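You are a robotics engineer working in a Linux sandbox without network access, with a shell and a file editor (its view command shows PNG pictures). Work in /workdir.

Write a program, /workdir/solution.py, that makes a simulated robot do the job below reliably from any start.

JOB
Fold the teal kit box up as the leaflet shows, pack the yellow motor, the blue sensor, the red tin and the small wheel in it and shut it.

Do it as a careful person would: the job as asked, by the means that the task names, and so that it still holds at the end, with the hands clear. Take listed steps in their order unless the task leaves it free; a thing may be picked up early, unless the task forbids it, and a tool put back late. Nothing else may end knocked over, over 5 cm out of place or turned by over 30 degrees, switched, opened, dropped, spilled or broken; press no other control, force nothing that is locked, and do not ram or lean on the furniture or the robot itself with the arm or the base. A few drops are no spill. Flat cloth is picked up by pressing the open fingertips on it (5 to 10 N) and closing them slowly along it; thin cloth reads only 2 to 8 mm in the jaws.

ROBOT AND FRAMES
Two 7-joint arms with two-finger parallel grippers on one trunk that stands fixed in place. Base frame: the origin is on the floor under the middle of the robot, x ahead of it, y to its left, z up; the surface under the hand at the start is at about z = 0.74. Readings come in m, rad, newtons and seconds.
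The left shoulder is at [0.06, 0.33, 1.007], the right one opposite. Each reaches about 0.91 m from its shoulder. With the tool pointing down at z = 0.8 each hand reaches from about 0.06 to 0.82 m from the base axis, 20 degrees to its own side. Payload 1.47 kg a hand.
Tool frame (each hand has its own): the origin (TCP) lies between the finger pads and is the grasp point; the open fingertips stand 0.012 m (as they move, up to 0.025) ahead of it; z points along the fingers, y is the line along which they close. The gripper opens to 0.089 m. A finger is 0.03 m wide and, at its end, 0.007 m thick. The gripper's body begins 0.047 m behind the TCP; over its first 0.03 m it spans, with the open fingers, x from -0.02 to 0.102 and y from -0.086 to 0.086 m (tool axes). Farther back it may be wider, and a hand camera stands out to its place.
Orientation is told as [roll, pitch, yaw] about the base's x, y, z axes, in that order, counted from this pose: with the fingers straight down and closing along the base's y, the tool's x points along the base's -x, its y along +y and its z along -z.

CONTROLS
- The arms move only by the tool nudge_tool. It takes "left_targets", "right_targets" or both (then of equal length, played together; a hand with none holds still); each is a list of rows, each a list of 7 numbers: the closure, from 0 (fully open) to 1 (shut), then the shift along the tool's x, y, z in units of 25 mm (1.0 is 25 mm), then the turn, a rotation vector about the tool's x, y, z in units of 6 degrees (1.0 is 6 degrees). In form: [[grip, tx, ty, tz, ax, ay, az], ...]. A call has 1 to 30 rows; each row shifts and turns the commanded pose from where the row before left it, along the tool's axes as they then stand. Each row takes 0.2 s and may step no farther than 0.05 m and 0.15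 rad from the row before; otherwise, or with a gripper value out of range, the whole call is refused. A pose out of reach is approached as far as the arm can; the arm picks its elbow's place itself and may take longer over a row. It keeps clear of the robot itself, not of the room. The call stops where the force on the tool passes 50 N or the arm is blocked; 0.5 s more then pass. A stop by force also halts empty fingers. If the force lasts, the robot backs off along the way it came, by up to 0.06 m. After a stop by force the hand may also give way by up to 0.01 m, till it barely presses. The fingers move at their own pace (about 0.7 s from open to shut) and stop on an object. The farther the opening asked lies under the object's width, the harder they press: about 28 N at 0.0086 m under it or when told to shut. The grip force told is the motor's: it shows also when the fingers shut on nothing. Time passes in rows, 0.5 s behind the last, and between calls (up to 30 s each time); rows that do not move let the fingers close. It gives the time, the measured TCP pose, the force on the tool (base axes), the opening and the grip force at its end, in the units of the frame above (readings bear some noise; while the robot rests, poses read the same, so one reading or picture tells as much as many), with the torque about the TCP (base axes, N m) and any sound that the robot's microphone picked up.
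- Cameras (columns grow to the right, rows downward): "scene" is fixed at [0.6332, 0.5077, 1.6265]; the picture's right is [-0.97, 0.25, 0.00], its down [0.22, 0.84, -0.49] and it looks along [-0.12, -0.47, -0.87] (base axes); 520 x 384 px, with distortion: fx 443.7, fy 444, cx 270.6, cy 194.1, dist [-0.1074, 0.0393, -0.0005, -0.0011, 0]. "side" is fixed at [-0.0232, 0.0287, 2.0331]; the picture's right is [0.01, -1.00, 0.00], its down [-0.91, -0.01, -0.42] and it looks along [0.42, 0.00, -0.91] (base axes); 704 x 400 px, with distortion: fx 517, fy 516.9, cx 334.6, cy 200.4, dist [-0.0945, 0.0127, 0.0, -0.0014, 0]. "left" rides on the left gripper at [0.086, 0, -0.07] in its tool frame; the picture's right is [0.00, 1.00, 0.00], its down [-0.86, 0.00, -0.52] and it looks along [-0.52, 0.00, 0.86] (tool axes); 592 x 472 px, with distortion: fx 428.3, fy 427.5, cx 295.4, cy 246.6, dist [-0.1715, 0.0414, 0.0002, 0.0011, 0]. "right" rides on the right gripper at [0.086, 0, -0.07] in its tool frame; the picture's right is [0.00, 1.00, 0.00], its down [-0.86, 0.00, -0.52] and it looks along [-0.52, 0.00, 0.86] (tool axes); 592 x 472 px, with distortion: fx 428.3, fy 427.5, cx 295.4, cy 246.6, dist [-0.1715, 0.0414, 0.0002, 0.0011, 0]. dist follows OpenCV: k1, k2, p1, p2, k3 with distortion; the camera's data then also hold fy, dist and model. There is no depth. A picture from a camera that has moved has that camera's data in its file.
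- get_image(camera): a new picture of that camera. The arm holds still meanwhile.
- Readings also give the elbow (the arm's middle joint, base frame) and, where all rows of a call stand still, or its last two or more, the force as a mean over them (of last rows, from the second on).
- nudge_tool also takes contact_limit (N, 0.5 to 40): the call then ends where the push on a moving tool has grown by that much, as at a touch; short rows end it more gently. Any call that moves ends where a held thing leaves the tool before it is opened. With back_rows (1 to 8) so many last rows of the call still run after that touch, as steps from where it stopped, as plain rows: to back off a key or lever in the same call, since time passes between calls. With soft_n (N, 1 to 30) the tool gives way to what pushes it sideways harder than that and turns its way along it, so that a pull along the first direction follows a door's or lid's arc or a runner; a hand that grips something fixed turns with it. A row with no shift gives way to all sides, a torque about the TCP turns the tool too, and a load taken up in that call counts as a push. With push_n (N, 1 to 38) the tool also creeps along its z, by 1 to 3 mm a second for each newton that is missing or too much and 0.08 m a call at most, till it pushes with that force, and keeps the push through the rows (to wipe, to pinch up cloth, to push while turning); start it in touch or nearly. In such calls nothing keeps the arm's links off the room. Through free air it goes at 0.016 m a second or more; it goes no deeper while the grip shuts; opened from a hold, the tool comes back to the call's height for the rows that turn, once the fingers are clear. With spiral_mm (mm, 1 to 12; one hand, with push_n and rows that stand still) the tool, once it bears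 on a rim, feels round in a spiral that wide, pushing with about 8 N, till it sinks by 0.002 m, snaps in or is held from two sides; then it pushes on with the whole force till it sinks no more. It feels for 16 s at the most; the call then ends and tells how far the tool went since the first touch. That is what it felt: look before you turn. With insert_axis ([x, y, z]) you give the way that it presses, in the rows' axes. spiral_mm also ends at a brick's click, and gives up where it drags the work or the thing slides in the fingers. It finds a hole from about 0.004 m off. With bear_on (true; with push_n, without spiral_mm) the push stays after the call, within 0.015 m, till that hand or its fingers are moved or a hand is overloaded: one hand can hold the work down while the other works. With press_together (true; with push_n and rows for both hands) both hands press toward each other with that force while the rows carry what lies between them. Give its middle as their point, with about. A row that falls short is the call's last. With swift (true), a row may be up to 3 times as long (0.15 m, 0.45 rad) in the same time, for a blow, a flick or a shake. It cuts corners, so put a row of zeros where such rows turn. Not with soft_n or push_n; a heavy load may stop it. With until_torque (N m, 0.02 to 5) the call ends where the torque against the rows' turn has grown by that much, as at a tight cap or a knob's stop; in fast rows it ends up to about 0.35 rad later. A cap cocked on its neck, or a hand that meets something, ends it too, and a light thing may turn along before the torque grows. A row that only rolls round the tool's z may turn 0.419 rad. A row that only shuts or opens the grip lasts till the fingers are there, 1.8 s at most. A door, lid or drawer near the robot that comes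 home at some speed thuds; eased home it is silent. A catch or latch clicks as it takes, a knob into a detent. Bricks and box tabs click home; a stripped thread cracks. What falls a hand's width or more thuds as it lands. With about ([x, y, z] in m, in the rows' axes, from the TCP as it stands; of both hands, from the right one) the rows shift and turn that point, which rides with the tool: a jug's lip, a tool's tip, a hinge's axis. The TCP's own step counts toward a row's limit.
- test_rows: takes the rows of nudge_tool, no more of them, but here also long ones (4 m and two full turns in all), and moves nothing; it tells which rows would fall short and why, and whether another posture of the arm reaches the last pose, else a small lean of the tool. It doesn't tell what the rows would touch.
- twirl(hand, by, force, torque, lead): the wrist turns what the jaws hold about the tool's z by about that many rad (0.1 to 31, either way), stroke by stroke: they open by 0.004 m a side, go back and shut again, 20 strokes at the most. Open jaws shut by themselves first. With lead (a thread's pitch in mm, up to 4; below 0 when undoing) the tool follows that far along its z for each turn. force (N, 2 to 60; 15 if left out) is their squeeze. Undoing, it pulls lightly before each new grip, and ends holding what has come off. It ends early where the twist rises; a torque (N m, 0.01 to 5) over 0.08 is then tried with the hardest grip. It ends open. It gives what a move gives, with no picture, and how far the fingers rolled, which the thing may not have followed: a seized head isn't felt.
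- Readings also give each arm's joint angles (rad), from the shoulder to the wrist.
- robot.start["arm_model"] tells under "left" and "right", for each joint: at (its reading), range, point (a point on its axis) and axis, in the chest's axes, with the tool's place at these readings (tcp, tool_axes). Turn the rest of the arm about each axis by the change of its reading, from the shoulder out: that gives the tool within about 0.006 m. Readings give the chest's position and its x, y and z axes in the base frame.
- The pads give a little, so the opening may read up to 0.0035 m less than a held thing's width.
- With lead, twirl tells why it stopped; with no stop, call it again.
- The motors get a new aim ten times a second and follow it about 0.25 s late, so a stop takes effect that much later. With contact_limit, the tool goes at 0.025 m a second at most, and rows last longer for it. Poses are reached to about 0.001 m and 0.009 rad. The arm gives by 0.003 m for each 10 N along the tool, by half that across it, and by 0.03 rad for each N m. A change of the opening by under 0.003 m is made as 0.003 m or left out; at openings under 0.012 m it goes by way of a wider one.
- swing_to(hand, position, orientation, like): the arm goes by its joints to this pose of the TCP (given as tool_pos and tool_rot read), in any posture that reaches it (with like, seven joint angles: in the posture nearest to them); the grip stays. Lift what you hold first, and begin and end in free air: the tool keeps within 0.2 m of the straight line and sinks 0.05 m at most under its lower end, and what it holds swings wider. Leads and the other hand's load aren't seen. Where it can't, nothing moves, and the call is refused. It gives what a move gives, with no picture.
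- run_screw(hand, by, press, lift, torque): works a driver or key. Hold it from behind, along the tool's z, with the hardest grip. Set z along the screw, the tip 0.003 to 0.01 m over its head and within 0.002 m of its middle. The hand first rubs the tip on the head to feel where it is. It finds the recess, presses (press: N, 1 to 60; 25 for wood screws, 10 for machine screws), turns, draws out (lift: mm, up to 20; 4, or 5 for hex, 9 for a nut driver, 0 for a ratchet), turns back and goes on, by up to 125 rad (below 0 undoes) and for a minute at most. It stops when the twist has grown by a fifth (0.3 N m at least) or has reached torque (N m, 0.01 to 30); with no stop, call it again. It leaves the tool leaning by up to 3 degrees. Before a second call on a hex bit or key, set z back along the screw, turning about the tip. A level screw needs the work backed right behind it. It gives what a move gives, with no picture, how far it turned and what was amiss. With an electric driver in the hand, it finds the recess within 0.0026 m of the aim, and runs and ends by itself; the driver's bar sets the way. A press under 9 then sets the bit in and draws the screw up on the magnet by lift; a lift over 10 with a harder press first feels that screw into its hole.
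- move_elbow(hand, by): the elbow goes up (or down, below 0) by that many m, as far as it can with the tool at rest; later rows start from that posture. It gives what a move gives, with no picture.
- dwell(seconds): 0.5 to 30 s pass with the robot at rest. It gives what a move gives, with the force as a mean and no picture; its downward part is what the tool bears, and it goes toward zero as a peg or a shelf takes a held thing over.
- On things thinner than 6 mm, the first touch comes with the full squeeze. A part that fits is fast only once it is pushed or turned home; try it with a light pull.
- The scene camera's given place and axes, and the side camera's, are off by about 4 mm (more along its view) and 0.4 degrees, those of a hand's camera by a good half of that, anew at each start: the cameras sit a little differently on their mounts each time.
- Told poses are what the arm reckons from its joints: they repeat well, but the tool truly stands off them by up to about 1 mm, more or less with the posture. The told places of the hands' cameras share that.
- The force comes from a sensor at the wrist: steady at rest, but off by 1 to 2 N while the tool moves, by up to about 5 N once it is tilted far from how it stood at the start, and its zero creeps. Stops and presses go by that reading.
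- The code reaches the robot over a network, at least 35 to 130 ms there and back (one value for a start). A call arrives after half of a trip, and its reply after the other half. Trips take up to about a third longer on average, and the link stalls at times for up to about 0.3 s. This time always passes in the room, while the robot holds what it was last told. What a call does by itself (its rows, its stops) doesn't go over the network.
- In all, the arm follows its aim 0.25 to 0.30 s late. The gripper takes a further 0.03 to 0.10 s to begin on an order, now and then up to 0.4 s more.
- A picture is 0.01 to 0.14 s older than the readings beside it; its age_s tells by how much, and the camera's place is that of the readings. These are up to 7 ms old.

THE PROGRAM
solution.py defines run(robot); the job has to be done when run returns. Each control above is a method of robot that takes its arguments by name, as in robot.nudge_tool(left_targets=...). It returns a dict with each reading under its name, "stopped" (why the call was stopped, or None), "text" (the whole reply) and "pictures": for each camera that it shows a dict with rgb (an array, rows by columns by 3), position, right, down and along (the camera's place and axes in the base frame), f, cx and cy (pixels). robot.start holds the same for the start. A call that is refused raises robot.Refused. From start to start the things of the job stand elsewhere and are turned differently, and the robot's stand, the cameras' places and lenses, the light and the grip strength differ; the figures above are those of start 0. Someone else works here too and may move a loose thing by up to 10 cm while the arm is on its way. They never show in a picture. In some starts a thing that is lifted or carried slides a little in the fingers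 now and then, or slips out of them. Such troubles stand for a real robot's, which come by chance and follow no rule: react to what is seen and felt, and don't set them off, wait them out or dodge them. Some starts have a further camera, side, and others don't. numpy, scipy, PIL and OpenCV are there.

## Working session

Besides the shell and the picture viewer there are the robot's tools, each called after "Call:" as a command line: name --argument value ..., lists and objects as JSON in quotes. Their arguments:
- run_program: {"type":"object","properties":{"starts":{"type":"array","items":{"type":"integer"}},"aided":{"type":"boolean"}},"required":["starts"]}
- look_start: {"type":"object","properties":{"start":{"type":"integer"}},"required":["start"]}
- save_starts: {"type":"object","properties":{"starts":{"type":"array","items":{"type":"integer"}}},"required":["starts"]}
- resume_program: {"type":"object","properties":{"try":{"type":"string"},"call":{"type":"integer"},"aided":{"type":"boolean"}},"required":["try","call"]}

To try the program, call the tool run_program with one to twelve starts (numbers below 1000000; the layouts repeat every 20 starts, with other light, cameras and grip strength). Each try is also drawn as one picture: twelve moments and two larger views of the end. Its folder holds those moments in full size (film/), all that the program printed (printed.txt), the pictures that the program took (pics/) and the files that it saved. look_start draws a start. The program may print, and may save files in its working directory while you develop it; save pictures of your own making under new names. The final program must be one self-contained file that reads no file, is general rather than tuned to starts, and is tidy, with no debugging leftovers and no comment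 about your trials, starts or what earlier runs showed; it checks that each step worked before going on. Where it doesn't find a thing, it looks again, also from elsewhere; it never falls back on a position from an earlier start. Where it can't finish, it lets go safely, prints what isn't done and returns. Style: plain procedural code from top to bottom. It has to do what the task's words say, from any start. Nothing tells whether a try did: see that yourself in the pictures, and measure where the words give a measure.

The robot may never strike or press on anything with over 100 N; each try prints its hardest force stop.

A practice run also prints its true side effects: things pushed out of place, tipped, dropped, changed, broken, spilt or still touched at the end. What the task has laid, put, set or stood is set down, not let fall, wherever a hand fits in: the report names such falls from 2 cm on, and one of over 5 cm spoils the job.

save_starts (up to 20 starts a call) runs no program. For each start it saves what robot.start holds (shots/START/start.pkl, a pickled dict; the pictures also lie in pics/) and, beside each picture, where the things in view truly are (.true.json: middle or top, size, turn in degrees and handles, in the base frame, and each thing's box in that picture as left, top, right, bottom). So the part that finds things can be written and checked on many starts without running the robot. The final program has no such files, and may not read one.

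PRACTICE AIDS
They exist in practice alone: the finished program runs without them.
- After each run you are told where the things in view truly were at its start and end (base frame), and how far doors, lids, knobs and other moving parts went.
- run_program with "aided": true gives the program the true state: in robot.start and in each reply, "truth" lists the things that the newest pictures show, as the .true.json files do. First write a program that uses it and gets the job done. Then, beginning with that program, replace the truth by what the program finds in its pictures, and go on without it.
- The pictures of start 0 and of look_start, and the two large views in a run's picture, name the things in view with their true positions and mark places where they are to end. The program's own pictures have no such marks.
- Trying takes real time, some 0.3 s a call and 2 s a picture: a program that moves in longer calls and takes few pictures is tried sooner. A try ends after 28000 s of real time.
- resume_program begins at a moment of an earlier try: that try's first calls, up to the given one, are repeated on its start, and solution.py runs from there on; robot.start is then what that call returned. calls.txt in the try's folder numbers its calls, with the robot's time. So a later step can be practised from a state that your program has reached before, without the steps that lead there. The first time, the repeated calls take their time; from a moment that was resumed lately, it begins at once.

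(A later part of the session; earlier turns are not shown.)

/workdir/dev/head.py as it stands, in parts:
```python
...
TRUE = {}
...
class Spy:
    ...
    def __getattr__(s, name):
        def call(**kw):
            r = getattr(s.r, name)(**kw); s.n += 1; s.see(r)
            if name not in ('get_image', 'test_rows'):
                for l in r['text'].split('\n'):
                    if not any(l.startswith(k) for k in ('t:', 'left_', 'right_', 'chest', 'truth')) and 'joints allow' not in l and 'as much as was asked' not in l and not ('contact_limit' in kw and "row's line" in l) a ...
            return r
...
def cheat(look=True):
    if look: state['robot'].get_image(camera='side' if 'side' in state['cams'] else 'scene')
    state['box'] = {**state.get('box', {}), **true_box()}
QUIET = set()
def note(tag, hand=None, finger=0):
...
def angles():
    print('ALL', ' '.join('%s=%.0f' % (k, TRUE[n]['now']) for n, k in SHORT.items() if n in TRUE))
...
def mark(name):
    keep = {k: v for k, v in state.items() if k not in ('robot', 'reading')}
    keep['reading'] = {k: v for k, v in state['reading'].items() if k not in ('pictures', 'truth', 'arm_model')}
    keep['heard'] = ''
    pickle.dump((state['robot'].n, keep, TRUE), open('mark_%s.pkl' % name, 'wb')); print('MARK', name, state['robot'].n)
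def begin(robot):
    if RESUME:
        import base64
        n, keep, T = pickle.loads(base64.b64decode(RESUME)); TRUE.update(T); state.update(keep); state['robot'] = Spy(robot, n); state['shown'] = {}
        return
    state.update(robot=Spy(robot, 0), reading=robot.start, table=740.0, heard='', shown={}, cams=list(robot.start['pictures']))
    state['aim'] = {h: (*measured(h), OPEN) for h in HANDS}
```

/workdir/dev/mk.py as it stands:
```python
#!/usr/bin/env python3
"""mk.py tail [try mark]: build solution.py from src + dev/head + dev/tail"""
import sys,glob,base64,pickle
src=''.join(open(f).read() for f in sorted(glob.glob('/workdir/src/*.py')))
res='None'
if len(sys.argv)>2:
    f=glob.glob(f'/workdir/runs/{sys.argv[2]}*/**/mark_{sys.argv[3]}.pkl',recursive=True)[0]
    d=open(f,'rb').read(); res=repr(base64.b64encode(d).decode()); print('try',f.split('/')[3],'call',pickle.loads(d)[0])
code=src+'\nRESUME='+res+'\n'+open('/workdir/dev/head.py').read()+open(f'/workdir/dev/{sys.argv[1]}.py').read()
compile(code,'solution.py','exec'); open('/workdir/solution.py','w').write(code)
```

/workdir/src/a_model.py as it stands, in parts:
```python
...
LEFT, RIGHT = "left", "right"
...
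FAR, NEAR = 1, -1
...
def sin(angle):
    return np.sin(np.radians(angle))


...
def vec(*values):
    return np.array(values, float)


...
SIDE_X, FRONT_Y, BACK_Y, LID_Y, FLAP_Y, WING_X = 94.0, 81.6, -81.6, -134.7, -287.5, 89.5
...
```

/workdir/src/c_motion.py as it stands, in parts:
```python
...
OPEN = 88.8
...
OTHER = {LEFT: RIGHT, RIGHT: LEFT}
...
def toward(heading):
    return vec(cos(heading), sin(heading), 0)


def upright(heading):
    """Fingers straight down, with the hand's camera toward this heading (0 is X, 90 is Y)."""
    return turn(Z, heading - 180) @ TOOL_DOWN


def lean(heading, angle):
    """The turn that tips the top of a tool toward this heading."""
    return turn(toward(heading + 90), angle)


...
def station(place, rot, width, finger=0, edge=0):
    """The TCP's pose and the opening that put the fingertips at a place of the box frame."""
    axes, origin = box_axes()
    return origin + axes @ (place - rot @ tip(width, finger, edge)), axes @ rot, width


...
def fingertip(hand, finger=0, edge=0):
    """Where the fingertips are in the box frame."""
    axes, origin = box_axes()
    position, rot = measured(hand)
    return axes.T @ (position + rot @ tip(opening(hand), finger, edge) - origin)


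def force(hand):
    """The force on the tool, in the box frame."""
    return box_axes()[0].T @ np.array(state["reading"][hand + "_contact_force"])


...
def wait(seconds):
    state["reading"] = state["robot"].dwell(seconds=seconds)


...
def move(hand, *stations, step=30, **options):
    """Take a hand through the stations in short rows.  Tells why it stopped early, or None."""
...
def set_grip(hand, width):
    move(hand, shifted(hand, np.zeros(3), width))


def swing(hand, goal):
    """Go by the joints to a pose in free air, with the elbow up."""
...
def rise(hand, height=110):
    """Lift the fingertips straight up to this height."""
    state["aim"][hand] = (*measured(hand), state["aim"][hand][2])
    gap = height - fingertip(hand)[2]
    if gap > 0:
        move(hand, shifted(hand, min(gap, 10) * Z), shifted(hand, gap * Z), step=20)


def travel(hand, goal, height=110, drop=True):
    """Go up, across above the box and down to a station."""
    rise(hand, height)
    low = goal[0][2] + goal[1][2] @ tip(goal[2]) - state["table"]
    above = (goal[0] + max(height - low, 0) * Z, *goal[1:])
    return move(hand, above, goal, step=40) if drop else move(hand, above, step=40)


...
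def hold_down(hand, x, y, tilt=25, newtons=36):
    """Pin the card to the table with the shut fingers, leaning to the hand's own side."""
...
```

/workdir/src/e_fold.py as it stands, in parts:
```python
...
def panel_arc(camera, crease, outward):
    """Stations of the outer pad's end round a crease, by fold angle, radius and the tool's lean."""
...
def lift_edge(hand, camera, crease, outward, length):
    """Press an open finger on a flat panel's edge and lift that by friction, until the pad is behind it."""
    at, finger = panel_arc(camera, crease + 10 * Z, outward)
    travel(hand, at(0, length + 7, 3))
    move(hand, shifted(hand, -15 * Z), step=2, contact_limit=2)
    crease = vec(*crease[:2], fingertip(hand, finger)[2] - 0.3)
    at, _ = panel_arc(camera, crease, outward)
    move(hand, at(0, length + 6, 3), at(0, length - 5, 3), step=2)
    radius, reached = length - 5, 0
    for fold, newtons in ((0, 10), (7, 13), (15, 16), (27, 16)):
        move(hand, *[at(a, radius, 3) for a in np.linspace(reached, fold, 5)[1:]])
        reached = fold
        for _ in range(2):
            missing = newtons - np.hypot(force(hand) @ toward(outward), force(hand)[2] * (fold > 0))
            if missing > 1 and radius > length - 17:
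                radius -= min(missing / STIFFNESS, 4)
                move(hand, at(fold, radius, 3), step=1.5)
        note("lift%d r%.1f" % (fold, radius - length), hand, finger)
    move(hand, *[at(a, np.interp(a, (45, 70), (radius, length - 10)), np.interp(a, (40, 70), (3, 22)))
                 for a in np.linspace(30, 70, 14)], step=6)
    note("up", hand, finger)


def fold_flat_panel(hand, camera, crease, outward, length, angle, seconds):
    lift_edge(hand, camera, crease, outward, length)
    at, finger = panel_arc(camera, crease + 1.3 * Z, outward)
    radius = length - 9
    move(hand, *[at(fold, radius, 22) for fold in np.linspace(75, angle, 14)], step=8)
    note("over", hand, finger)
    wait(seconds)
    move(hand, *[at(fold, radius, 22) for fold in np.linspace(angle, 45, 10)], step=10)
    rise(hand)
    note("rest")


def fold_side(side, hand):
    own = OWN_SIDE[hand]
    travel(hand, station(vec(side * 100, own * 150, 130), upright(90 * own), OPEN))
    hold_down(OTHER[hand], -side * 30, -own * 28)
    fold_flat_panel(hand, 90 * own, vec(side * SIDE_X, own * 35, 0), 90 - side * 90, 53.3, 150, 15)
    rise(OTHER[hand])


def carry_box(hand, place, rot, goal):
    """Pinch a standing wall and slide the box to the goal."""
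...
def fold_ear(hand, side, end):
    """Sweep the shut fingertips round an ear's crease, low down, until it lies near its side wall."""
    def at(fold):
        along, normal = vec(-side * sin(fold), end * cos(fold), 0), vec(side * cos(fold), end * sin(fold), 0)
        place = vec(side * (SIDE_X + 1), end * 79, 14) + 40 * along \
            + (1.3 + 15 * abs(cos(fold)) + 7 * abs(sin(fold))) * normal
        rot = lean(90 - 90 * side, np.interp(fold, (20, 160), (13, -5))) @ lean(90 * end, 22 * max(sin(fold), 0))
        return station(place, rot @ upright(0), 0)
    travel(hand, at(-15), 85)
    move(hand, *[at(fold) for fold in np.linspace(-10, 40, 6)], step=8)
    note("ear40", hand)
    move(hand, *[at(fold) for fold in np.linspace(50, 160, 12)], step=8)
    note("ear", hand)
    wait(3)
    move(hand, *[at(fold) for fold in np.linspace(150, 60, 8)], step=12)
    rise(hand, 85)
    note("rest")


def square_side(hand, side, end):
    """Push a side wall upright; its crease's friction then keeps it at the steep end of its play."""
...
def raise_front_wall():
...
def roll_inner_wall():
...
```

```bash
cd /workdir && cat src/b_vision.py && ls runs | tail -5 && ls runs/026_start0 runs/026_start0/film && cat runs/026_start0/printed.txt | tail -70
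```

```text
# ---------------------------------------------------------------- pictures

def prepare(picture):
    """A picture freed of lens distortion, with its camera and its colour masks."""
    lens = np.array([[picture["f"], 0, picture["cx"]],
                     [0, picture.get("fy", picture["f"]), picture["cy"]], [0, 0, 1]])
    dist = np.array(picture.get("dist", np.zeros(5)), float)
    rgb = cv2.undistort(np.ascontiguousarray(picture["rgb"]), lens, dist)
    r, g, b = cv2.split(cv2.GaussianBlur(rgb.astype(np.float32), (0, 0), 0.8) + 1)
    teal = (g > 1.25 * r) & (b > 0.65 * g) & (b < 1.45 * g) & (g > r + 10)
    wood = (r > 1.03 * g) & (r < 1.6 * g) & (g > 1.08 * b) & (g < 2.2 * b) & (r > 40)
    speck = np.ones((3, 3), np.uint8)
    return {"rgb": (r, g, b), "lens": lens, "place": 1000 * np.array(picture["position"], float),
            "axes": np.array([picture["right"], picture["down"], picture["along"]], float),
            "teal": cv2.morphologyEx(teal.astype(np.uint8), cv2.MORPH_OPEN, speck),
            "wood": cv2.morphologyEx(wood.astype(np.uint8), cv2.MORPH_OPEN, speck)}


def project(view, points):
    local = (points - view["place"]) @ view["axes"].T
    local[..., 2] = np.maximum(local[..., 2], 1)
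    return (local / local[..., 2:]) @ view["lens"][:2].T


def sample(image, pixels):
    """Values of an image at these pixels; zero outside it."""
    grid = np.clip(pixels, -9, 9999).astype(np.float32).reshape(-1, pixels.shape[-2], 2)
    values = cv2.remap(image.astype(np.float32), grid, None, cv2.INTER_LINEAR)
    return values.reshape(pixels.shape[:-1])


MAP_X, MAP_Y = (50, 950), (-700, 650)


def from_above(view, image, cell, height=0):
    """An image laid out on a level plane: rows run along the base's x, columns along its y."""
    x, y = np.meshgrid(np.arange(*MAP_X, cell), np.arange(*MAP_Y, cell), indexing="ij")
    return sample(image, project(view, np.dstack([x, y, np.full(x.shape, state["table"] + height)])))


def search_blank(views, cell=4):
    """Rough place of the flat blank, and the share of it that was seen."""
    teal = sum(from_above(v, v["teal"], cell) for v in views)
    wood = sum(from_above(v, v["wood"], cell) for v in views)
    evidence = ((teal - wood) / np.maximum(teal + wood, 1)).astype(np.float32)
    half = 360 // cell
    evidence = cv2.copyMakeBorder(evidence, half, half, half, half, cv2.BORDER_CONSTANT)
    best = (-1, None)
    for yaw in range(-180, 180, 4):
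        shape = np.zeros((2 * half + 1, 2 * half + 1), np.uint8)
        for *_, outline in PANELS.values():
            corners = np.array(outline) @ turn(Z, yaw)[:2, :2].T / cell + half
            cv2.fillPoly(shape, [np.round(corners[:, ::-1]).astype(np.int32)], 1)
        margin = cv2.dilate(shape, np.ones((9, 9), np.uint8)) - shape
        pattern = shape.astype(np.float32) - margin
        _, score, _, (col, row) = cv2.minMaxLoc(cv2.matchTemplate(evidence, pattern, cv2.TM_CCORR))
        score /= shape.sum() + margin.sum()
        if score > best[0]:
            best = (score, {"x": MAP_X[0] + row * cell, "y": MAP_Y[0] + col * cell, "yaw": yaw})
    return best[1], best[0]


def outline_points(step=6):
    """Points along the edges of both faces of every panel, each with a neighbour on its edge."""
    points = {}
    for name, (*_, outline) in PANELS.items():
        rows = []
        for a, b in zip(np.array(outline), np.roll(outline, -1, 0)):
            length = np.linalg.norm(b - a)
            count = int(length // step)
            for along in (np.arange(count) + 0.5) / max(count, 1):
                at = a + (b - a) * along
                rows += [[(*at, z), (*(at + (b - a) / length), z)] for z in (0, CARD)]
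        points[name] = np.array(rows)
    return points


OUTLINES = outline_points()


def place_model(box, points):
    """Base-frame places of points given on the panels of the flat blank."""
    rot, origin = box_axes(box)
    frames = panel_frames(box)
    return [(points[name] @ frames[name][0].T + frames[name][1]) @ rot.T + origin for name in points]


def draw_model(view, box):
    """The mask that the box would cover in a view."""
    corners = {name: np.array([[(*c, 0), (*c, CARD)] for c in panel[3]]) for name, panel in PANELS.items()}
    mask = np.zeros(view["teal"].shape, np.uint8)
    for panel in place_model(box, corners):
        pixels = np.round(np.clip(project(view, panel), -9999, 9999) * 16).astype(np.int32)
        faces = [pixels[:, 0], pixels[:, 1]] + list(np.concatenate([pixels, np.roll(pixels, -1, 0)[:, ::-1]], 1))
        for face in faces:
            cv2.fillPoly(mask, [np.ascontiguousarray(face)], 1, shift=4)
    return mask


def match_edges(view, box, reach):
    """For the model's silhouette points: their numbers, normals and the card's edge seen along these."""
    pixels = project(view, np.concatenate(place_model(box, OUTLINES)))
    at, tangent = pixels[:, 0], pixels[:, 1] - pixels[:, 0]
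    normal = tangent[:, ::-1] * [1, -1] / (np.linalg.norm(tangent, axis=1, keepdims=True) + 1e-9)
    mask = draw_model(view, box)
    normal *= np.sign(sample(mask, at - 2 * normal) - sample(mask, at + 2 * normal))[:, None]
    size = view["teal"].shape[::-1]
    clear = (sample(mask, at + 1.6 * normal) < 0.3) & (sample(mask, at + 7 * normal) < 0.1)
    other_face = at.reshape(-1, 2, 2)[:, ::-1].reshape(-1, 2)
    outermost = np.sum((at - other_face) * normal, 1) > 0
    index = np.flatnonzero(clear & outermost & np.all((at > 6) & (at < np.subtract(size, 6)), 1))
    if len(index) == 0:
        return index, np.zeros((0, 2)), np.zeros((0, 2))
    at, normal = at[index], normal[index]
    steps = np.arange(-reach - 4, reach + 4.1, 0.5)
    line = at[:, None] + steps[:, None] * normal[:, None]
    r, g, _ = view["rgb"]
    teal, wood, redness = sample(view["teal"], line), sample(view["wood"], line), sample(r - g, line)
    crossing = (teal[:, :-16] > 0.5) & (wood[:, 16:] > 0.5)
    slope = (redness[:, 9:-7] - redness[:, 7:-9]) * crossing
    peak = np.argmax(slope * (1 - 0.5 * np.abs(steps[8:-8]) / reach), 1)
    weight = np.maximum(slope, 0) * (np.abs(np.arange(slope.shape[1]) - peak[:, None]) <= 3)
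    offset = weight @ steps[8:-8] / (weight.sum(1) + 1e-9)
    seen = slope.max(1) > 2
    return index[seen], normal[seen], (at + offset[:, None] * normal)[seen]


def fit_box(views, box, free):
    """Fit the model to the card's edges.  free: name -> how far that value may be off.

    Returns the fitted box and the number of edge points that agree with it."""
    names, spread = list(free), np.array(list(free.values()), float)
    first = np.array([box.get(name, 0) for name in names], float)
    values = first

    def misfit(trial):
        points = np.concatenate(place_model({**box, **dict(zip(names, trial))}, OUTLINES))[:, 0]
        errors = [np.sum((project(view, points[index]) - seen) * normal, 1)
                  for view, (index, normal, seen) in zip(views, matches)]
        return np.concatenate(errors + [2 * (trial - first) / spread])

    for reach in (24, 16, 10, 6, 4):
        matches = [match_edges(view, {**box, **dict(zip(names, values))}, reach) for view in views]
        values = least_squares(misfit, values, loss="cauchy", f_scale=reach / 4, x_scale=spread,
                               max_nfev=8).x
    agreeing = int(np.sum(np.abs(misfit(values)[:-len(names)]) < 2.5))
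    return {**box, **dict(zip(names, map(float, values)))}, agreeing


def find_table_edge(views, cell=3):
    """The base x of the table's near edge, or None."""
    votes = []
    for view in views:
        wood = from_above(view, view["wood"], cell)
        light = from_above(view, view["rgb"][1], cell)
        known = from_above(view, np.maximum(view["wood"], view["teal"]), cell)
        inside = from_above(view, cv2.erode((view["rgb"][1] > 2).astype(np.uint8), np.ones((5, 5))), cell)
        step = (wood[4:] > 0.5) & (wood[2:-2] > 0.5) & (known[1:-3] <= 0.5) & (known[:-4] < 0.5) \
            & (inside[:-4] > 0.9) & (light[:-4] < 0.8 * light[4:])
        votes.append(step.sum(1))
    votes = np.convolve(np.sum(votes, 0), np.ones(3), "same")
    votes[(500 - MAP_X[0]) // cell:] = 0
    return MAP_X[0] + cell * (np.argmax(votes) + 1.5) if votes.max() > 40 else None

022_start0
023_start0
024_start0
025_start0
026_start0
runs/026_start0:
calls.txt
film
film.png
mark_ears.pkl
mark_far.pkl
mark_near.pkl
mark_pinch.pkl
mark_raised.pkl
pics
printed.txt
solution.py

runs/026_start0/film:
00_0s.png
01_15s.png
02_31s.png
03_55s.png
04_75s.png
05_87s.png
06_105s.png
07_131s.png
08_156s.png
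09_175s.png
10_210s.png
11_228s.png
11 lift0 r-6.3 l[-146.4   34.7    0. ] F[-10.    0.5   5.6] o89 d(0,-0,0)
14 lift7 r-10.2 l[-145.7   35.4    1.8] F[-12.4   0.9   0.3] o89 d(1,-0,-0) ns=2
17 lift15 r-13.2 l[-143.    36.2    6.6] F[-13.8   1.   -0.1] o89 d(2,-1,-1) ns=7
18 lift27 r-13.2 l[-140.9   36.4   12.8] F[-15.7   2.    0.1] o89 d(3,-1,-1) ns=14
20 over l[-58.3  34.5  27.2] F[-7.5  1.3  7.8] o90 d(5,-2,-1) ns=140 nfe=-8 nbe=-8
23 rest d(5,-2,-1) ns=84 nfe=-1 nbe=-1
MARK near 35
44 lift0 r-7.1 r[146.  -35.3   3. ] F[9.  0.2 0. ] o89 d(0,-0,-0) fs=3
46 lift7 r-9.7 r[144.9 -35.3   9.2] F[12.5  0.9  0. ] o89 d(0,-0,-0) fs=10
49 lift15 r-12.9 r[142.7 -36.   15.4] F[13.5  0.3  0.4] o89 d(-1,-1,-0) fs=17
52 lift27 r-15.7 r[138.6 -36.1  24.9] F[15.   0.1  3.4] o89 d(-1,-1,-0) fs=28
54 over r[ 62.3 -34.8  29.6] F[4.6 0.2 6.1] o90 d(-1,-1,-1) fs=138 ffe=-5 fbe=-5
57 rest d(-1,-1,-1) fs=83 ffe=-1 fbe=-1
MARK far 59
68 ear l[-64.7  47.7  14.4] F[0.9 0.1 0. ] o0 d(0,-0,0) ns=78 nfe=156
71 rest d(0,-0,-0) nfe=89
74 ear l[64.2 46.7 13.3] F[-0.7  0.3  0.2] o0 d(1,-0,0) fs=77 ffe=156
77 rest d(1,-0,0) ffe=89
MARK ears 78
84 lift0 r-7.8 l[ -0.9 191.9   0.2] F[-1.7 10.   4. ] o89 d(0,-1,0)
87 lift7 r-11.2 l[ -0.3 190.9   3.7] F[-0.3 11.6  0.4] o89 d(-0,-1,-0)
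90 lift15 r-13.7 l[  0.2 189.2   8.9] F[-0.6 14.6  1.3] o89 d(0,-3,0) rim=4 in=4
91 lift27 r-13.7 l[  0.  186.1  18.1] F[ 0.  15.3  2.9] o89 d(0,-3,-0) rim=10 in=10
93 wall l[ 0.1 57.9 92.3] F[1.5 1.7 1.7] o89 d(1,-4,-0) fw=77 in=50
94 rest d(1,-4,0) fw=36 rim=1 in=27
MARK raised 96
98 wall l[-0.5 64.8 92.2] F[0.  1.7 0.5] o51 d(0,0,0) fw=86 rim=5 in=37
99 roll l[-0.3 45.9 78.1] F[0.1 0.8 5.7] o51 d(0,0,0) ffe=90 fw=90 rim=8 in=58
100 roll l[ 0.1 47.7 69.2] F[ 0.5 -1.8  6.3] o46 d(0,0,0) rim=10 in=70
101 roll l[-0.2 47.1 60.2] F[-0.9  1.2 10. ] o44 d(0,0,0) nfe=92 rim=8 in=84
102 roll l[-0.2 43.6 54. ] F[-5.2 -0.4 22.5] o41 d(0,0,0) fs=79 in=94
103 roll l[-0.1 47.1 50.1] F[-10.4   6.1  37.4] o36 d(0,0,0) ns=80 in=100
104 roll l[ 0.3 49.9 46.2] F[-12.1   5.6  46.4] o33 d(0,0,0) fs=81 rim=11 in=104
105 roll l[ 0.3 52.4 40.3] F[-10.7   0.4  41.7] o31 d(0,0,0) fs=83 ns=83 rim=17 in=110
107 pinch l[ 0.5 72.3 30.4] F[-5.4  0.4 25.1] o23 d(0,0,0) fs=86 ns=86 nfe=90 rim=35 in=115
ALL fs=86 ns=86 ffe=90 nfe=90 fbe=-0 nbe=-0 fw=89 rim=35 in=115 bw=0 lid=-0 flap=0 fwi=0 nwi=0
MARK pinch 107
111 free d(-0,0,-0) fs=83 ffe=88 fw=52 rim=15 in=66
```

View /workdir/start0/pics/000_scene.png

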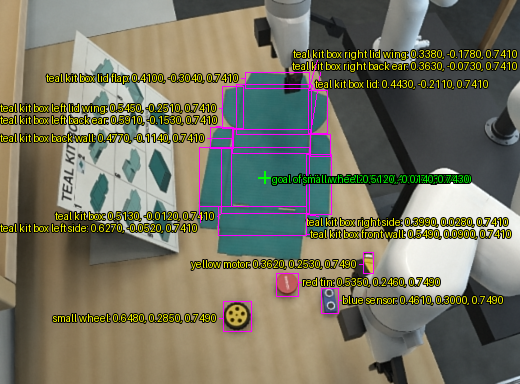

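```bash
cd /workdir && cat > dev/t3.py <<'E'
def run(robot):
    begin(robot); QUIET.update(['up', 'ear40', 'pinch', 'carried'])
    side, hand, own = FAR, RIGHT, -1
    travel(hand, station(vec(side * 100, own * 150, 130), upright(90 * own), OPEN))
    hold_down(OTHER[hand], -side * 30, -own * 28)
    crease = vec(side * SIDE_X, own * 35, 0)
    lift_edge(hand, 90 * own, crease, 0, 53.3)
    at, finger = panel_arc(90 * own, crease + 1.3 * Z, 0)
    def A(): return '%.1f' % TRUE['left side']['now']
    for angle, secs in ((150, 0), (150, 0), (150, 0), (150, 30), (150, 30), (150, 60), (158, 0), (158, 30), (166, 0), (166, 30)):
        move(hand, *[at(fold, 44, 22) for fold in np.linspace(75, angle, 14)], step=8)
        a = A(); f = force(hand)
        for _ in range(secs // 30): wait(30)
        b = A()
        move(hand, *[at(fold, 44, 22) for fold in np.linspace(angle, 55, 10)], step=10)
        c = A(); wait(10)
        print(angle, secs, 'max', a, b, f, 'rest', c, A(), 'ear', TRUE['left front ear']['now'])
    rise(hand); rise(LEFT); note('end')
E
python3 dev/mk.py t3 026 near
```

```text
try 026_start0 call 35
```

Call:
resume_program --try "026_start0" --call 35 --aided true

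```text
start 0: the program ran to its end; ended at 460 s after 57 calls; force stops 0; side effects: none; picture: runs/027_start0/film.png
truly, at the start (base frame, m): teal kit box middle [0.513, -0.012, 0.741], turned 161.0 degrees; yellow motor middle [0.362, 0.253, 0.749], turned -110.0 degrees; teal kit box inside top [0.512, -0.014, 0.743], turned 161.0 degrees; blue sensor middle [0.461, 0.3, 0.749], turned -99.0 degrees; red tin middle [0.535, 0.246, 0.749], turned -95.0 degrees; small wheel middle [0.648, 0.285, 0.749], turned -108.0 degrees; teal kit box back wall middle [0.477, -0.114, 0.741], turned to -0.0 degrees (shut 90.0, open 0.0); teal kit box right back ear middle [0.363, -0.073, 0.741], turned to 0.0 degrees (shut 90.0, open 0.0); teal kit box lid middle [0.443, -0.211, 0.741], turned to 0.0 degrees (shut 90.0, open 0.0); teal kit box right side middle [0.399, 0.028, 0.741], turned to 0.0 degrees (shut 90.0, open 0.0); teal kit box right lid wing middle [0.338, -0.178, 0.741], turned to 0.0 degrees (shut 90.0, open 0.0); teal kit box left back ear middle [0.591, -0.153, 0.741], turned to 0.0 degrees (shut 90.0, open 0.0); teal kit box left side middle [0.627, -0.052, 0.741], turned to 0.0 degrees (shut 90.0, open 0.0); teal kit box left lid wing middle [0.545, -0.251, 0.741], turned to 0.0 degrees (shut 90.0, open 0.0); teal kit box front wall middle [0.549, 0.09, 0.741], turned to -0.0 degrees (shut 90.0, open 0.0); teal kit box lid flap middle [0.41, -0.304, 0.741], turned to 0.0 degrees (shut 90.0, open 0.0)
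truly, at the end (base frame, m): teal kit box middle [0.461, -0.094, 0.741], turned 179.0 degrees; yellow motor middle [0.362, 0.253, 0.749], turned -110.0 degrees; teal kit box inside top [0.461, -0.096, 0.743], turned 179.0 degrees; blue sensor middle [0.461, 0.3, 0.749], turned -99.0 degrees; red tin middle [0.535, 0.246, 0.749], turned -95.0 degrees; small wheel middle [0.648, 0.285, 0.749], turned -108.0 degrees; teal kit box left side middle [0.555, -0.095, 0.768], turned to 90.2 degrees (shut 90.0, open 0.0); teal kit box right side middle [0.364, -0.093, 0.768], turned to 83.8 degrees (shut 90.0, open 0.0); teal kit box left back ear middle [0.566, -0.2, 0.768], turned to -24.7 degrees (shut 90.0, open 0.0); teal kit box right front ear middle [0.365, 0.015, 0.768], turned to -0.4 degrees (shut 90.0, open 0.0); teal kit box front wall middle [0.462, 0.014, 0.742], turned to 0.1 degrees (shut 90.0, open 0.0); teal kit box wall top middle [0.463, 0.044, 0.742], turned to -0.0 degrees (shut 90.0, open 0.0); teal kit box back wall middle [0.46, -0.202, 0.741], turned to 0.0 degrees (shut 90.0, open 0.0); teal kit box right back ear middle [0.363, -0.2, 0.768], turned to -0.4 degrees (shut 90.0, open 0.0); teal kit box left front ear middle [0.568, 0.01, 0.768], turned to -24.8 degrees (shut 90.0, open 0.0); teal kit box inner wall middle [0.463, 0.074, 0.742], turned to -0.0 degrees (shut 90.0, open 0.0)
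truly, parts that move: teal kit box back wall turns from 90 (shut) to 0 (open) degrees: -0 at the start, -0.1 to 0.2 on the way, 0 at the end; teal kit box right back ear turns from 90 (shut) to 0 (open) degrees: 0 at the start, -13.9 to 0.1 on the way, -0.4 at the end; teal kit box lid turns from 90 (shut) to 0 (open) degrees: 0 at the start, -0.1 to 0 on the way, -0 at the end; teal kit box right side turns from 90 (shut) to 0 (open) degrees: 0 at the start, 0 to 141.3 on the way, 83.8 at the end; teal kit box right lid wing turns from 90 (shut) to 0 (open) degrees: 0 at the start, 0 to 0 on the way, 0 at the end; teal kit box left back ear turns from 90 (shut) to 0 (open) degrees: 0 at the start, -47.3 to 0.1 on the way, -24.7 at the end; teal kit box left side turns from 90 (shut) to 0 (open) degrees: 0 at the start, 0 to 151.5 on the way, 90.2 at the end; teal kit box left lid wing turns from 90 (shut) to 0 (open) degrees: 0 at the start, 0 to 0.1 on the way, 0.1 at the end
44 lift0 r-6.8 r[145.8 -35.1   2.3] F[ 9.7  0.4 -0.4] o89 d(0,-0,-0) fs=3 ns=84
47 lift7 r-9.2 r[144.9 -35.2   8.6] F[11.9  1.5 -0.9] o89 d(0,-1,-0) fs=9
50 lift15 r-13.3 r[142.4 -36.1  15.9] F[15.1  0.5  0.7] o89 d(-1,-1,-0) fs=17
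53 lift27 r-16.2 r[138.1 -36.5  25.3] F[15.   0.1  3.6] o89 d(-1,-1,-1) fs=28
150 0 max 138.2 138.2 [5.5 0.2 6.5] rest 70.9 70.9 ear -0.8
150 0 max 138.8 138.8 [ 5.1 -0.   6.7] rest 75.4 75.3 ear -0.6
150 0 max 138.6 138.6 [5.  0.4 6.8] rest 77.7 77.7 ear -0.7
150 30 max 138.6 140.4 [5.  0.2 6.3] rest 83.7 83.7 ear -0.8
150 30 max 138.6 140.2 [4.9 0.4 6.5] rest 83.7 83.7 ear -0.9
150 60 max 138.7 140.3 [ 5.  -0.2  6.5] rest 83.7 83.7 ear -0.6
158 0 max 141.2 141.2 [ 7.7 -0.7  8.1] rest 84.0 84.0 ear -2.5
158 30 max 141.6 144.7 [ 6.7 -0.9  7.5] rest 86.3 86.3 ear -10.5
166 0 max 145.4 145.4 [ 7.6  0.  10.5] rest 86.6 86.6 ear -11.0
166 30 max 145.7 151.5 [ 7.4 -0.9 10.3] rest 90.4 90.4 ear -24.8
92 end d(-6,5,-1) fs=90 ffe=-25 fbe=-25
```

```bash
cd /workdir && cat runs/014_start0/printed.txt | tail -40 | cut -c1-220; grep -n "def run" -A60 runs/014_start0/solution.py | tail -50; ls runs
```

```text
hold r p=[ 30.1 -29.7   2.2] F=[-0.6  1.9 32.3] o=0.0 box=[0. 0. 1.],161,0 
x l p=[-146.3   20.6    0.2] F=[-13.1   1.5   5.9] o=89.2 box=[0. 0. 1.],161,0 
up l p=[-125.5   20.9   40.2] F=[-14.8   1.7  11.3] o=89.2 box=[ 1. -1.  1.],160,0 rs=49.6
rel l p=[-152.2   20.4   21.7] F=[ 0.1 -0.2  0.2] o=88.8 box=[ 1. -1.  1.],160,0 rs=21
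in l p=[-140.4   50.3   12.1] F=[-0.2  0.   0.4] o=88.8 box=[ 1. -1.  1.],160,0 rs=21
[-1.79, -0.3, 2.57, 2.44, 1.75, 0.09, 0.39]
60 l p=[-117.    50.5   39.2] F=[-3.1 -0.4 -2.2] o=88.8 box=[ 1. -1.  1.],160,0 rs=60.2
   rel box=[ 1. -1.  1.],160,0 rs=28.1
90 l p=[-95.4  50.1  46.2] F=[-3.6 -0.3  0.7] o=88.8 box=[ 1. -1.  1.],160,0 rs=86.6
   rel box=[ 1. -1.  1.],160,0 rs=42.1
110 l p=[-80.   50.1  43.8] F=[-3.1 -0.6  2.3] o=88.8 box=[ 1. -1.  1.],160,0 rs=106.4
   rel box=[ 1. -1.  1.],160,0 rs=57.8
125 l p=[-69.1  50.3  38.5] F=[-2.5 -0.7  2. ] o=88.8 box=[ 1. -1.  1.],160,0 rs=123.7
   rel box=[ 1. -1.  1.],160,0 rs=69.8
135 l p=[-63.4  50.3  33.7] F=[-2.2 -0.2  3.4] o=88.8 box=[ 1. -1.  1.],160,0 rs=134.1
   rel box=[ 1. -1.  1.],160,0 rs=78.9
145 l p=[-61.7  50.4  28.9] F=[-8.4 -0.5  8.2] o=89.7 box=[ 1. -1.  1.],160,0 rbe=-8.3 rs=139.8 rfe=-8.4
   rel box=[ 1. -1.  1.],160,0 rs=87.6
155 l p=[-61.1  49.7  23.8] F=[-14.4  -0.9  14.5] o=90.0 box=[ 1. -1.  1.],160,0 rbe=-19.1 rs=144.6 rfe=-19.2
   rel box=[ 1. -1.  1.],160,0 rbe=-9.5 rs=96.8 rfe=-9.5
wait box=[ 1. -1.  1.],160,0 rbe=-9.5 rs=96.5 rfe=-9.5
[-1.75, -0.32, 2.44, 2.37, 1.26, 0.18, 0.82]
90:def run(robot):
91-    init(robot); setbox()
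92-    go(L,[-150,200,150],DL)
93-    Rr=Rx(25)@DR; pr=tip(0,x=15)
94-    swing(R_,[30,-30,120],Rr,pr)
95-    go(R_,[30,-30,12],Rr,pr,w=0)
96-    go(R_,[30,-30,-2],Rr,pr,step=2,contact_limit=3)
97-    press(R_,30,pr)
98-    w=88.8; Y=20
99-    Rl=Ry(-3)@DL; pl=tip(w,y=-w/2)
100-    path(L,[([-153,Y,100],Rl),([-153,Y,10],Rl)],pl,w=w)
101-    pic('side')
102-    go(L,[-153,Y,-5],Rl,pl,step=2,contact_limit=2)
103-    z=act(L,pl)[2]-0.3
104-    go(L,[-139,Y,z],Rl,pl,step=2); show('x',L,pl)
105-    arc=lambda a,r:[-94-r*cos(a),Y,z+r*sin(a)]
106-    path(L,[(arc(a,45),Rl) for a in range(4,57,4)],pl,step=5); show('up',L,pl)
107-    path(L,[(arc(a,51),Rl) for a in (45,40,35,30,25)]+[(arc(20,62),Rl)],pl,step=5); show('rel',L,pl)
108-    Y=50
109-    Rl=Rx(-10)@Ry(-25)@DL; pl=tip(w,y=-w/2)
110-    path(L,[([-160,Y,12],Rl),([-140,Y,12],Rl)],pl,step=10); show('in',L,pl); print(J(L))
111-    r=44
112-    arc=lambda a:[-94-r*cos(a),Y,1.3+r*sin(a)]
113-    a0=18
114-    for a1 in (60,90,110,125,135,145,155):
115-        path(L,[(arc(a),Rl) for a in np.linspace(a0,a1,9)],pl,step=8); show('%d'%a1,L,pl)
116-        a0=max(a1-55,18)
117-        path(L,[(arc(a),Rl) for a in np.linspace(a1,a0,9)],pl,step=8); show('   rel')
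118-    upd(robot.dwell(seconds=20)); show('wait'); pic('side'); print(J(L))
002_start0
003_start0
004_start0
005_start0
006_start0
007_start0
008_start0
009_start0
010_start0
011_start0
012_start0
013_start0
014_start0
015_start0
016_start0
017_start0
018_start0
019_start0
020_start0
021_start0
022_start0
023_start0
024_start0
025_start0
026_start0
027_start0
```

```bash
cd /workdir
sed -i 's/53.3, 150, 15)/53.3, 168, 30)/' src/e_fold.py
cat > dev/t1.py <<'E'
def run(robot):
    begin(robot); cheat(False); QUIET.update(['up', 'ear40', 'pinch', 'carried'])
    swing(LEFT, (vec(380, 260, 990), upright(90), OPEN))
    swing(RIGHT, station(vec(0, -60, 200), upright(-90), OPEN))
    fold_side(NEAR, LEFT); cheat()
    travel(RIGHT, station(vec(0, -200, 130), upright(-90), 0))
    carry_box(LEFT, vec(-SIDE_X, 0, 30), upright(90), dict(x=295 + 172, y=-100, yaw=0)); cheat(); mark('near')
    fold_side(FAR, RIGHT); cheat(); mark('far')
    travel(LEFT, station(vec(0, 200, 130), upright(0), 0))
    hold_down(RIGHT, 0, -60)
    for side in (NEAR, FAR):
        fold_ear(LEFT, side, 1)
    cheat(); mark('ears')
    for side in (NEAR, FAR):
        square_side(LEFT, side, 1)
    cheat(); mark('square'); QUIET.discard('pinch')
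    raise_front_wall(); cheat(); mark('raised')
    roll_inner_wall(); angles(); mark('pinch')
    set_grip(LEFT, 30); set_grip(LEFT, 30); rise(LEFT); rise(LEFT); note('free'); cheat()
E
sed -i 's/        note("lift%d r%.1f" % (fold, radius - length), hand, finger)/        fold == 27 and note("lift%d r%.1f" % (fold, radius - length), hand, finger)/' src/e_fold.py
python3 dev/mk.py t1
```

```text
(no output)
```

Call:
run_program --starts '[0]' --aided true

```text
start 0: the program ran to its end; ended at 274 s after 118 calls; force stops 3, the hardest at 63 N; side effects: none; picture: runs/028_start0/film.png
truly, at the start (base frame, m): teal kit box middle [0.513, -0.012, 0.741], turned 161.0 degrees; yellow motor middle [0.362, 0.253, 0.749], turned -110.0 degrees; teal kit box inside top [0.512, -0.014, 0.743], turned 161.0 degrees; blue sensor middle [0.461, 0.3, 0.749], turned -99.0 degrees; red tin middle [0.535, 0.246, 0.749], turned -95.0 degrees; small wheel middle [0.648, 0.285, 0.749], turned -108.0 degrees; teal kit box back wall middle [0.477, -0.114, 0.741], turned to -0.0 degrees (shut 90.0, open 0.0); teal kit box right back ear middle [0.363, -0.073, 0.741], turned to 0.0 degrees (shut 90.0, open 0.0); teal kit box lid middle [0.443, -0.211, 0.741], turned to 0.0 degrees (shut 90.0, open 0.0); teal kit box right side middle [0.399, 0.028, 0.741], turned to 0.0 degrees (shut 90.0, open 0.0); teal kit box right lid wing middle [0.338, -0.178, 0.741], turned to 0.0 degrees (shut 90.0, open 0.0); teal kit box left back ear middle [0.591, -0.153, 0.741], turned to 0.0 degrees (shut 90.0, open 0.0); teal kit box left side middle [0.627, -0.052, 0.741], turned to 0.0 degrees (shut 90.0, open 0.0); teal kit box left lid wing middle [0.545,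 -0.251, 0.741], turned to 0.0 degrees (shut 90.0, open 0.0); teal kit box front wall middle [0.549, 0.09, 0.741], turned to -0.0 degrees (shut 90.0, open 0.0); teal kit box lid flap middle [0.41, -0.304, 0.741], turned to 0.0 degrees (shut 90.0, open 0.0)
truly, at the end (base frame, m): teal kit box middle [0.473, -0.182, 0.742], turned -178.0 degrees; yellow motor middle [0.362, 0.253, 0.749], turned -110.0 degrees; teal kit box inside top [0.473, -0.183, 0.743], turned -178.0 degrees; blue sensor middle [0.461, 0.3, 0.749], turned -99.0 degrees; red tin middle [0.535, 0.246, 0.749], turned -95.0 degrees; small wheel middle [0.648, 0.285, 0.749], turned -108.0 degrees; teal kit box front wall middle [0.47, -0.073, 0.742], turned to -0.0 degrees (shut 90.0, open 0.0); teal kit box right side middle [0.381, -0.184, 0.768], turned to 94.9 degrees (shut 90.0, open 0.0); teal kit box left side middle [0.566, -0.179, 0.768], turned to 92.8 degrees (shut 90.0, open 0.0); teal kit box wall top middle [0.469, -0.043, 0.742], turned to 0.6 degrees (shut 90.0, open 0.0); teal kit box right front ear middle [0.371, -0.078, 0.769], turned to -14.9 degrees (shut 90.0, open 0.0); teal kit box left front ear middle [0.58, -0.077, 0.769], turned to -36.4 degrees (shut 90.0, open 0.0); teal kit box back wall middle [0.476, -0.29, 0.741], turned to 0.0 degrees (shut 90.0, open 0.0); teal kit box inner wall middle [0.468, -0.014, 0.742], turned to 0.0 degrees (shut 90.0, open 0.0); teal kit box right back ear middle [0.366, -0.286, 0.769], turned to -39.1 degrees (shut 90.0, open 0.0); teal kit box left back ear middle [0.586, -0.28, 0.769], turned to -36.4 degrees (shut 90.0, open 0.0)
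truly, parts that move: teal kit box back wall turns from 90 (shut) to 0 (open) degrees: -0 at the start, -1.5 to 0.2 on the way, 0 at the end; teal kit box right back ear turns from 90 (shut) to 0 (open) degrees: 0 at the start, -71.3 to 0.1 on the way, -39.1 at the end; teal kit box lid turns from 90 (shut) to 0 (open) degrees: 0 at the start, -0.5 to 0.1 on the way, -0.5 at the end; teal kit box right side turns from 90 (shut) to 0 (open) degrees: 0 at the start, 0 to 158.7 on the way, 94.9 at the end; teal kit box right lid wing turns from 90 (shut) to 0 (open) degrees: 0 at the start, 0 to 0.1 on the way, 0.1 at the end; teal kit box left back ear turns from 90 (shut) to 0 (open) degrees: 0 at the start, -65.2 to 0.2 on the way, -36.4 at the end; teal kit box left side turns from 90 (shut) to 0 (open) degrees: 0 at the start, 0 to 156.8 on the way, 92.8 at the end; teal kit box left lid wing turns from 90 (shut) to 0 (open) degrees: 0 at the start, 0 to 0.1 on the way, 0.1 at the end
 stops so far: 3, the hardest at 63 N
83 square l[94.  44.5 45. ] F[ 0.2 -0.3  0. ] o89 d(0,0,0)
  |84 stops so far: 3, the hardest at 63 N
  |85 stops so far: 3, the hardest at 63 N
85 rest d(0,0,0)
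MARK square 86
  |87 stops so far: 3, the hardest at 63 N
  |88 stops so far: 3, the hardest at 63 N
  |89 stops so far: 3, the hardest at 63 N
  |90 stops so far: 3, the hardest at 63 N
  |91 stops so far: 3, the hardest at 63 N
  |92 stops so far: 3, the hardest at 63 N
  |93 stops so far: 3, the hardest at 63 N
  |94 stops so far: 3, the hardest at 63 N
  |95 stops so far: 3, the hardest at 63 N
  |96 stops so far: 3, the hardest at 63 N
  |97 stops so far: 3, the hardest at 63 N
97 lift27 r-17.0 l[ -1.2 172.4  16.8] F[ 0.1 -0.  -0.2] o89 d(-0,-13,0) bw=-0
  |98 stops so far: 3, the hardest at 63 N
  |99 left hand out of reach, approached as far as the arm can: row 18 (row 18: the arm would meet the other arm; short by 0.006 m and 0.0 rad)
  |99 stops so far: 3, the hardest at 63 N
99 wall l[ 3.2 69.7 88.7] F[-0.9 18.1  0.9] o84 d(-0,-13,0)
  |100 stops so far: 3, the hardest at 63 N
100 rest d(-0,-13,0)
  |101 stops so far: 3, the hardest at 63 N
MARK raised 102
  |103 stops so far: 3, the hardest at 63 N
  |104 stops so far: 3, the hardest at 63 N
104 wall l[ 0.3 66.  91.7] F[ 1.2  0.5 -0.1] o50 d(0,0,0)
  |105 stops so far: 3, the hardest at 63 N
105 roll l[-0.1 47.8 74.5] F[0.9 0.4 0. ] o49 d(0,0,0)
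  |106 stops so far: 3, the hardest at 63 N
106 roll l[ 0.6 52.  64.3] F[ 1.   0.3 -0.3] o45 d(0,0,0)
  |107 stops so far: 3, the hardest at 63 N
107 roll l[ 2.1 51.  56.6] F[-0.4  3.9  3.8] o42 d(0,0,0)
  |108 stops so far: 3, the hardest at 63 N
108 roll l[ 7.3 53.  55.1] F[-3.3 14.5 19.8] o38 d(0,-1,-0)
  |109 stops so far: 3, the hardest at 63 N
109 roll l[12.1 58.5 54.1] F[-6.7 25.2 35.4] o30 d(0,-2,-0)
  |110 stops so far: 3, the hardest at 63 N
110 roll l[ 3.2 70.1 19.9] F[-1.1  8.4  2.6] o19 d(0,-2,-0)
  |111 stops so far: 3, the hardest at 63 N
111 roll l[ 2.8 79.1 15.8] F[-0.4  5.9  2.8] o8 d(0,-2,-0)
  |112 stops so far: 3, the hardest at 63 N
  |113 stops so far: 3, the hardest at 63 N
113 pinch l[ 3.6 82.5 16.7] F[-0.3  6.4  2.1] o0 d(0,-2,-0)
ALL fs=93 ns=95 ffe=-36 nfe=-15 fbe=-36 nbe=-39 fw=-0 rim=1 in=0 bw=0 lid=-0 flap=0 fwi=0 nwi=0
MARK pinch 113
  |114 stops so far: 3, the hardest at 63 N
  |115 stops so far: 3, the hardest at 63 N
  |116 stops so far: 3, the hardest at 63 N
  |117 stops so far: 3, the hardest at 63 N
117 free d(0,-2,-0)
```

```bash
cd /workdir && grep -v "stops so far" runs/028_start0/printed.txt | head -40 | cut -c1-200; sed -i "s/'chest', 'truth'))/'chest', 'truth', 'stops so far'))/" dev/head.py
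```

```text
17 lift27 r-12.4 l[-141.2   36.5   13.4] F[-16.2   2.1   0.2] o89 d(3,-1,-1) ns=14
19 over l[-58.2  34.6  19.3] F[-15.9   3.   21. ] o90 d(4,-2,-1) ns=148 nfe=-29 nbe=-29
22 rest d(4,-2,-1) ns=95 nfe=-40 nbe=-40
MARK near 33
51 lift27 r-15.8 r[138.4 -36.4  24.4] F[14.9  0.4  3.4] o89 d(-1,-1,-1) fs=28 ns=90
53 over r[ 62.8 -35.   22.5] F[ 8.9 -1.  12.6] o90 d(-1,-1,-1) fs=144 ffe=-18 fbe=-18
56 rest d(-1,-0,-1) fs=94 ffe=-37 fbe=-37
MARK far 58
  |65 stopped in row 7 (left hand): the force on the tool passed its limit at 50 N (the readings are from after the stop); the commanded pose is now the measured one
  |66 stopped in row 5 (left hand): the force on the tool passed its limit at 63 N (the readings are from after the stop); the commanded pose is now the measured one
  |67 stopped in row 6 (left hand): the force on the tool passed its limit at 55 N (the readings are from after the stop); the commanded pose is now the measured one
67 ear l[-89.8 112.1  50.1] F[-1.1  2.1  4.8] o0 d(12,-10,-1) TILT1 ns=83 nfe=-4 bw=-2
70 rest d(11,-70,2) ns=95 nfe=-15
73 ear l[65.2 48.3 13.8] F[-0.4  0.3  0.1] o0 d(11,-70,2)
76 rest d(11,-70,2)
MARK ears 77
79 square l[-94.5  46.3  43.2] F[-4.8  2.6  0.1] o89 d(0,0,0)
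81 rest d(0,0,0)
83 square l[94.  44.5 45. ] F[ 0.2 -0.3  0. ] o89 d(0,0,0)
85 rest d(0,0,0)
MARK square 86
97 lift27 r-17.0 l[ -1.2 172.4  16.8] F[ 0.1 -0.  -0.2] o89 d(-0,-13,0) bw=-0
  |99 left hand out of reach, approached as far as the arm can: row 18 (row 18: the arm would meet the other arm; short by 0.006 m and 0.0 rad)
99 wall l[ 3.2 69.7 88.7] F[-0.9 18.1  0.9] o84 d(-0,-13,0)
100 rest d(-0,-13,0)
MARK raised 102
104 wall l[ 0.3 66.  91.7] F[ 1.2  0.5 -0.1] o50 d(0,0,0)
105 roll l[-0.1 47.8 74.5] F[0.9 0.4 0. ] o49 d(0,0,0)
106 roll l[ 0.6 52.  64.3] F[ 1.   0.3 -0.3] o45 d(0,0,0)
107 roll l[ 2.1 51.  56.6] F[-0.4  3.9  3.8] o42 d(0,0,0)
108 roll l[ 7.3 53.  55.1] F[-3.3 14.5 19.8] o38 d(0,-1,-0)
109 roll l[12.1 58.5 54.1] F[-6.7 25.2 35.4] o30 d(0,-2,-0)
110 roll l[ 3.2 70.1 19.9] F[-1.1  8.4  2.6] o19 d(0,-2,-0)
111 roll l[ 2.8 79.1 15.8] F[-0.4  5.9  2.8] o8 d(0,-2,-0)
113 pinch l[ 3.6 82.5 16.7] F[-0.3  6.4  2.1] o0 d(0,-2,-0)
ALL fs=93 ns=95 ffe=-36 nfe=-15 fbe=-36 nbe=-39 fw=-0 rim=1 in=0 bw=0 lid=-0 flap=0 fwi=0 nwi=0
MARK pinch 113
117 free d(0,-2,-0)
```

View /workdir/runs/028_start0/film.png

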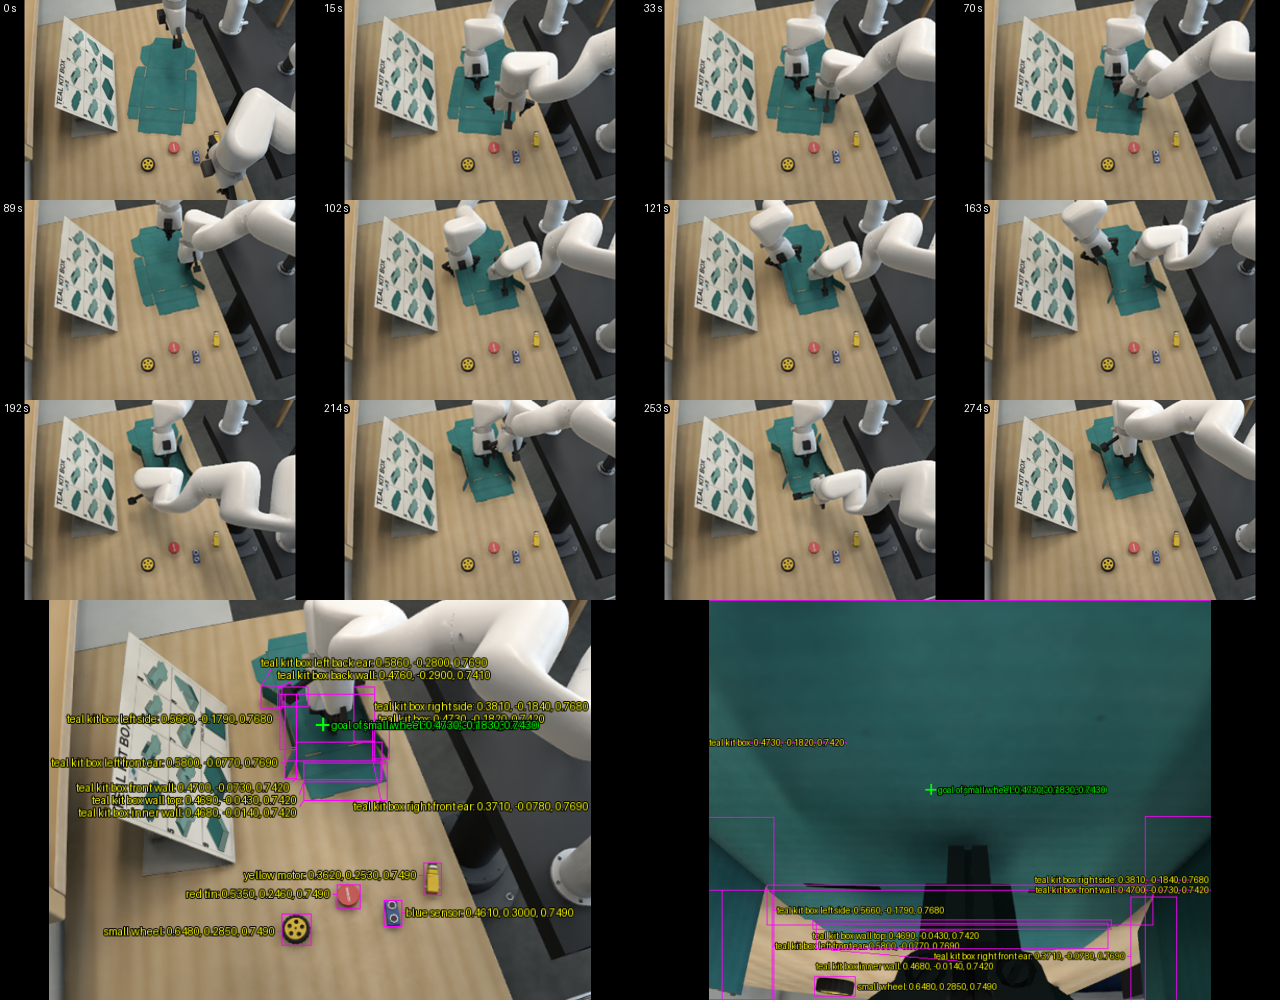

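```bash
cd /workdir && python3 - <<'E'
import re
p='src/e_fold.py'; s=open(p).read()
old=s[s.index("def fold_flat_panel"):s.index("def fold_side")]
new='''def fold_flat_panel(hand, camera, crease, outward, length, angle):
    """Lift a panel and hold it folded to this angle; its crease keeps three fifths of that."""
    lift_edge(hand, camera, crease, outward, length)
    at, finger = panel_arc(camera, crease + 1.3 * Z, outward)
    radius, aim = length - 9, angle - 5
    move(hand, *[at(fold, radius, 22) for fold in np.linspace(75, aim, 14)], step=8)
    for _ in range(10):
        wait(3)
        reached = fingertip(hand, finger) - crease - 1.3 * Z
        missing = angle - np.degrees(np.arctan2(reached[2], reached @ toward(outward)))
        note("over %.0f %.1f" % (aim, missing), hand, finger)
        if missing < 1:
            break
        aim += np.clip(min(0.7 * missing, 15 - np.linalg.norm(force(hand))), 0, 6)
        move(hand, at(aim, radius, 22), step=2)
    wait(15)
    note("over", hand, finger)
    move(hand, *[at(fold, radius, 22) for fold in np.linspace(aim, 50, 10)], step=10)
    rise(hand)
    note("rest")


'''
s=s.replace(old,new).replace("53.3, 168, 30)","53.3, 152)")
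s=s.replace('''        rot = lean(90 - 90 * side, np.interp(fold, (20, 160), (13, -5))) @ lean(90 * end, 22 * max(sin(fold), 0))''','''        rot = lean(90 - 90 * side, np.interp(fold, (60, 160), (0, -8))) @ lean(90 * end, 24 * max(sin(fold), 0))''')
s=s.replace('''    travel(hand, at(-15), 85)
    move(hand, *[at(fold) for fold in np.linspace(-10, 40, 6)], step=8)''','''    travel(hand, at(-62), 85)
    move(hand, *[at(fold) for fold in np.linspace(-50, 40, 10)], step=8)''')
open(p,'w').write(s)
E
python3 dev/mk.py t1
```

```text
(no output)
```

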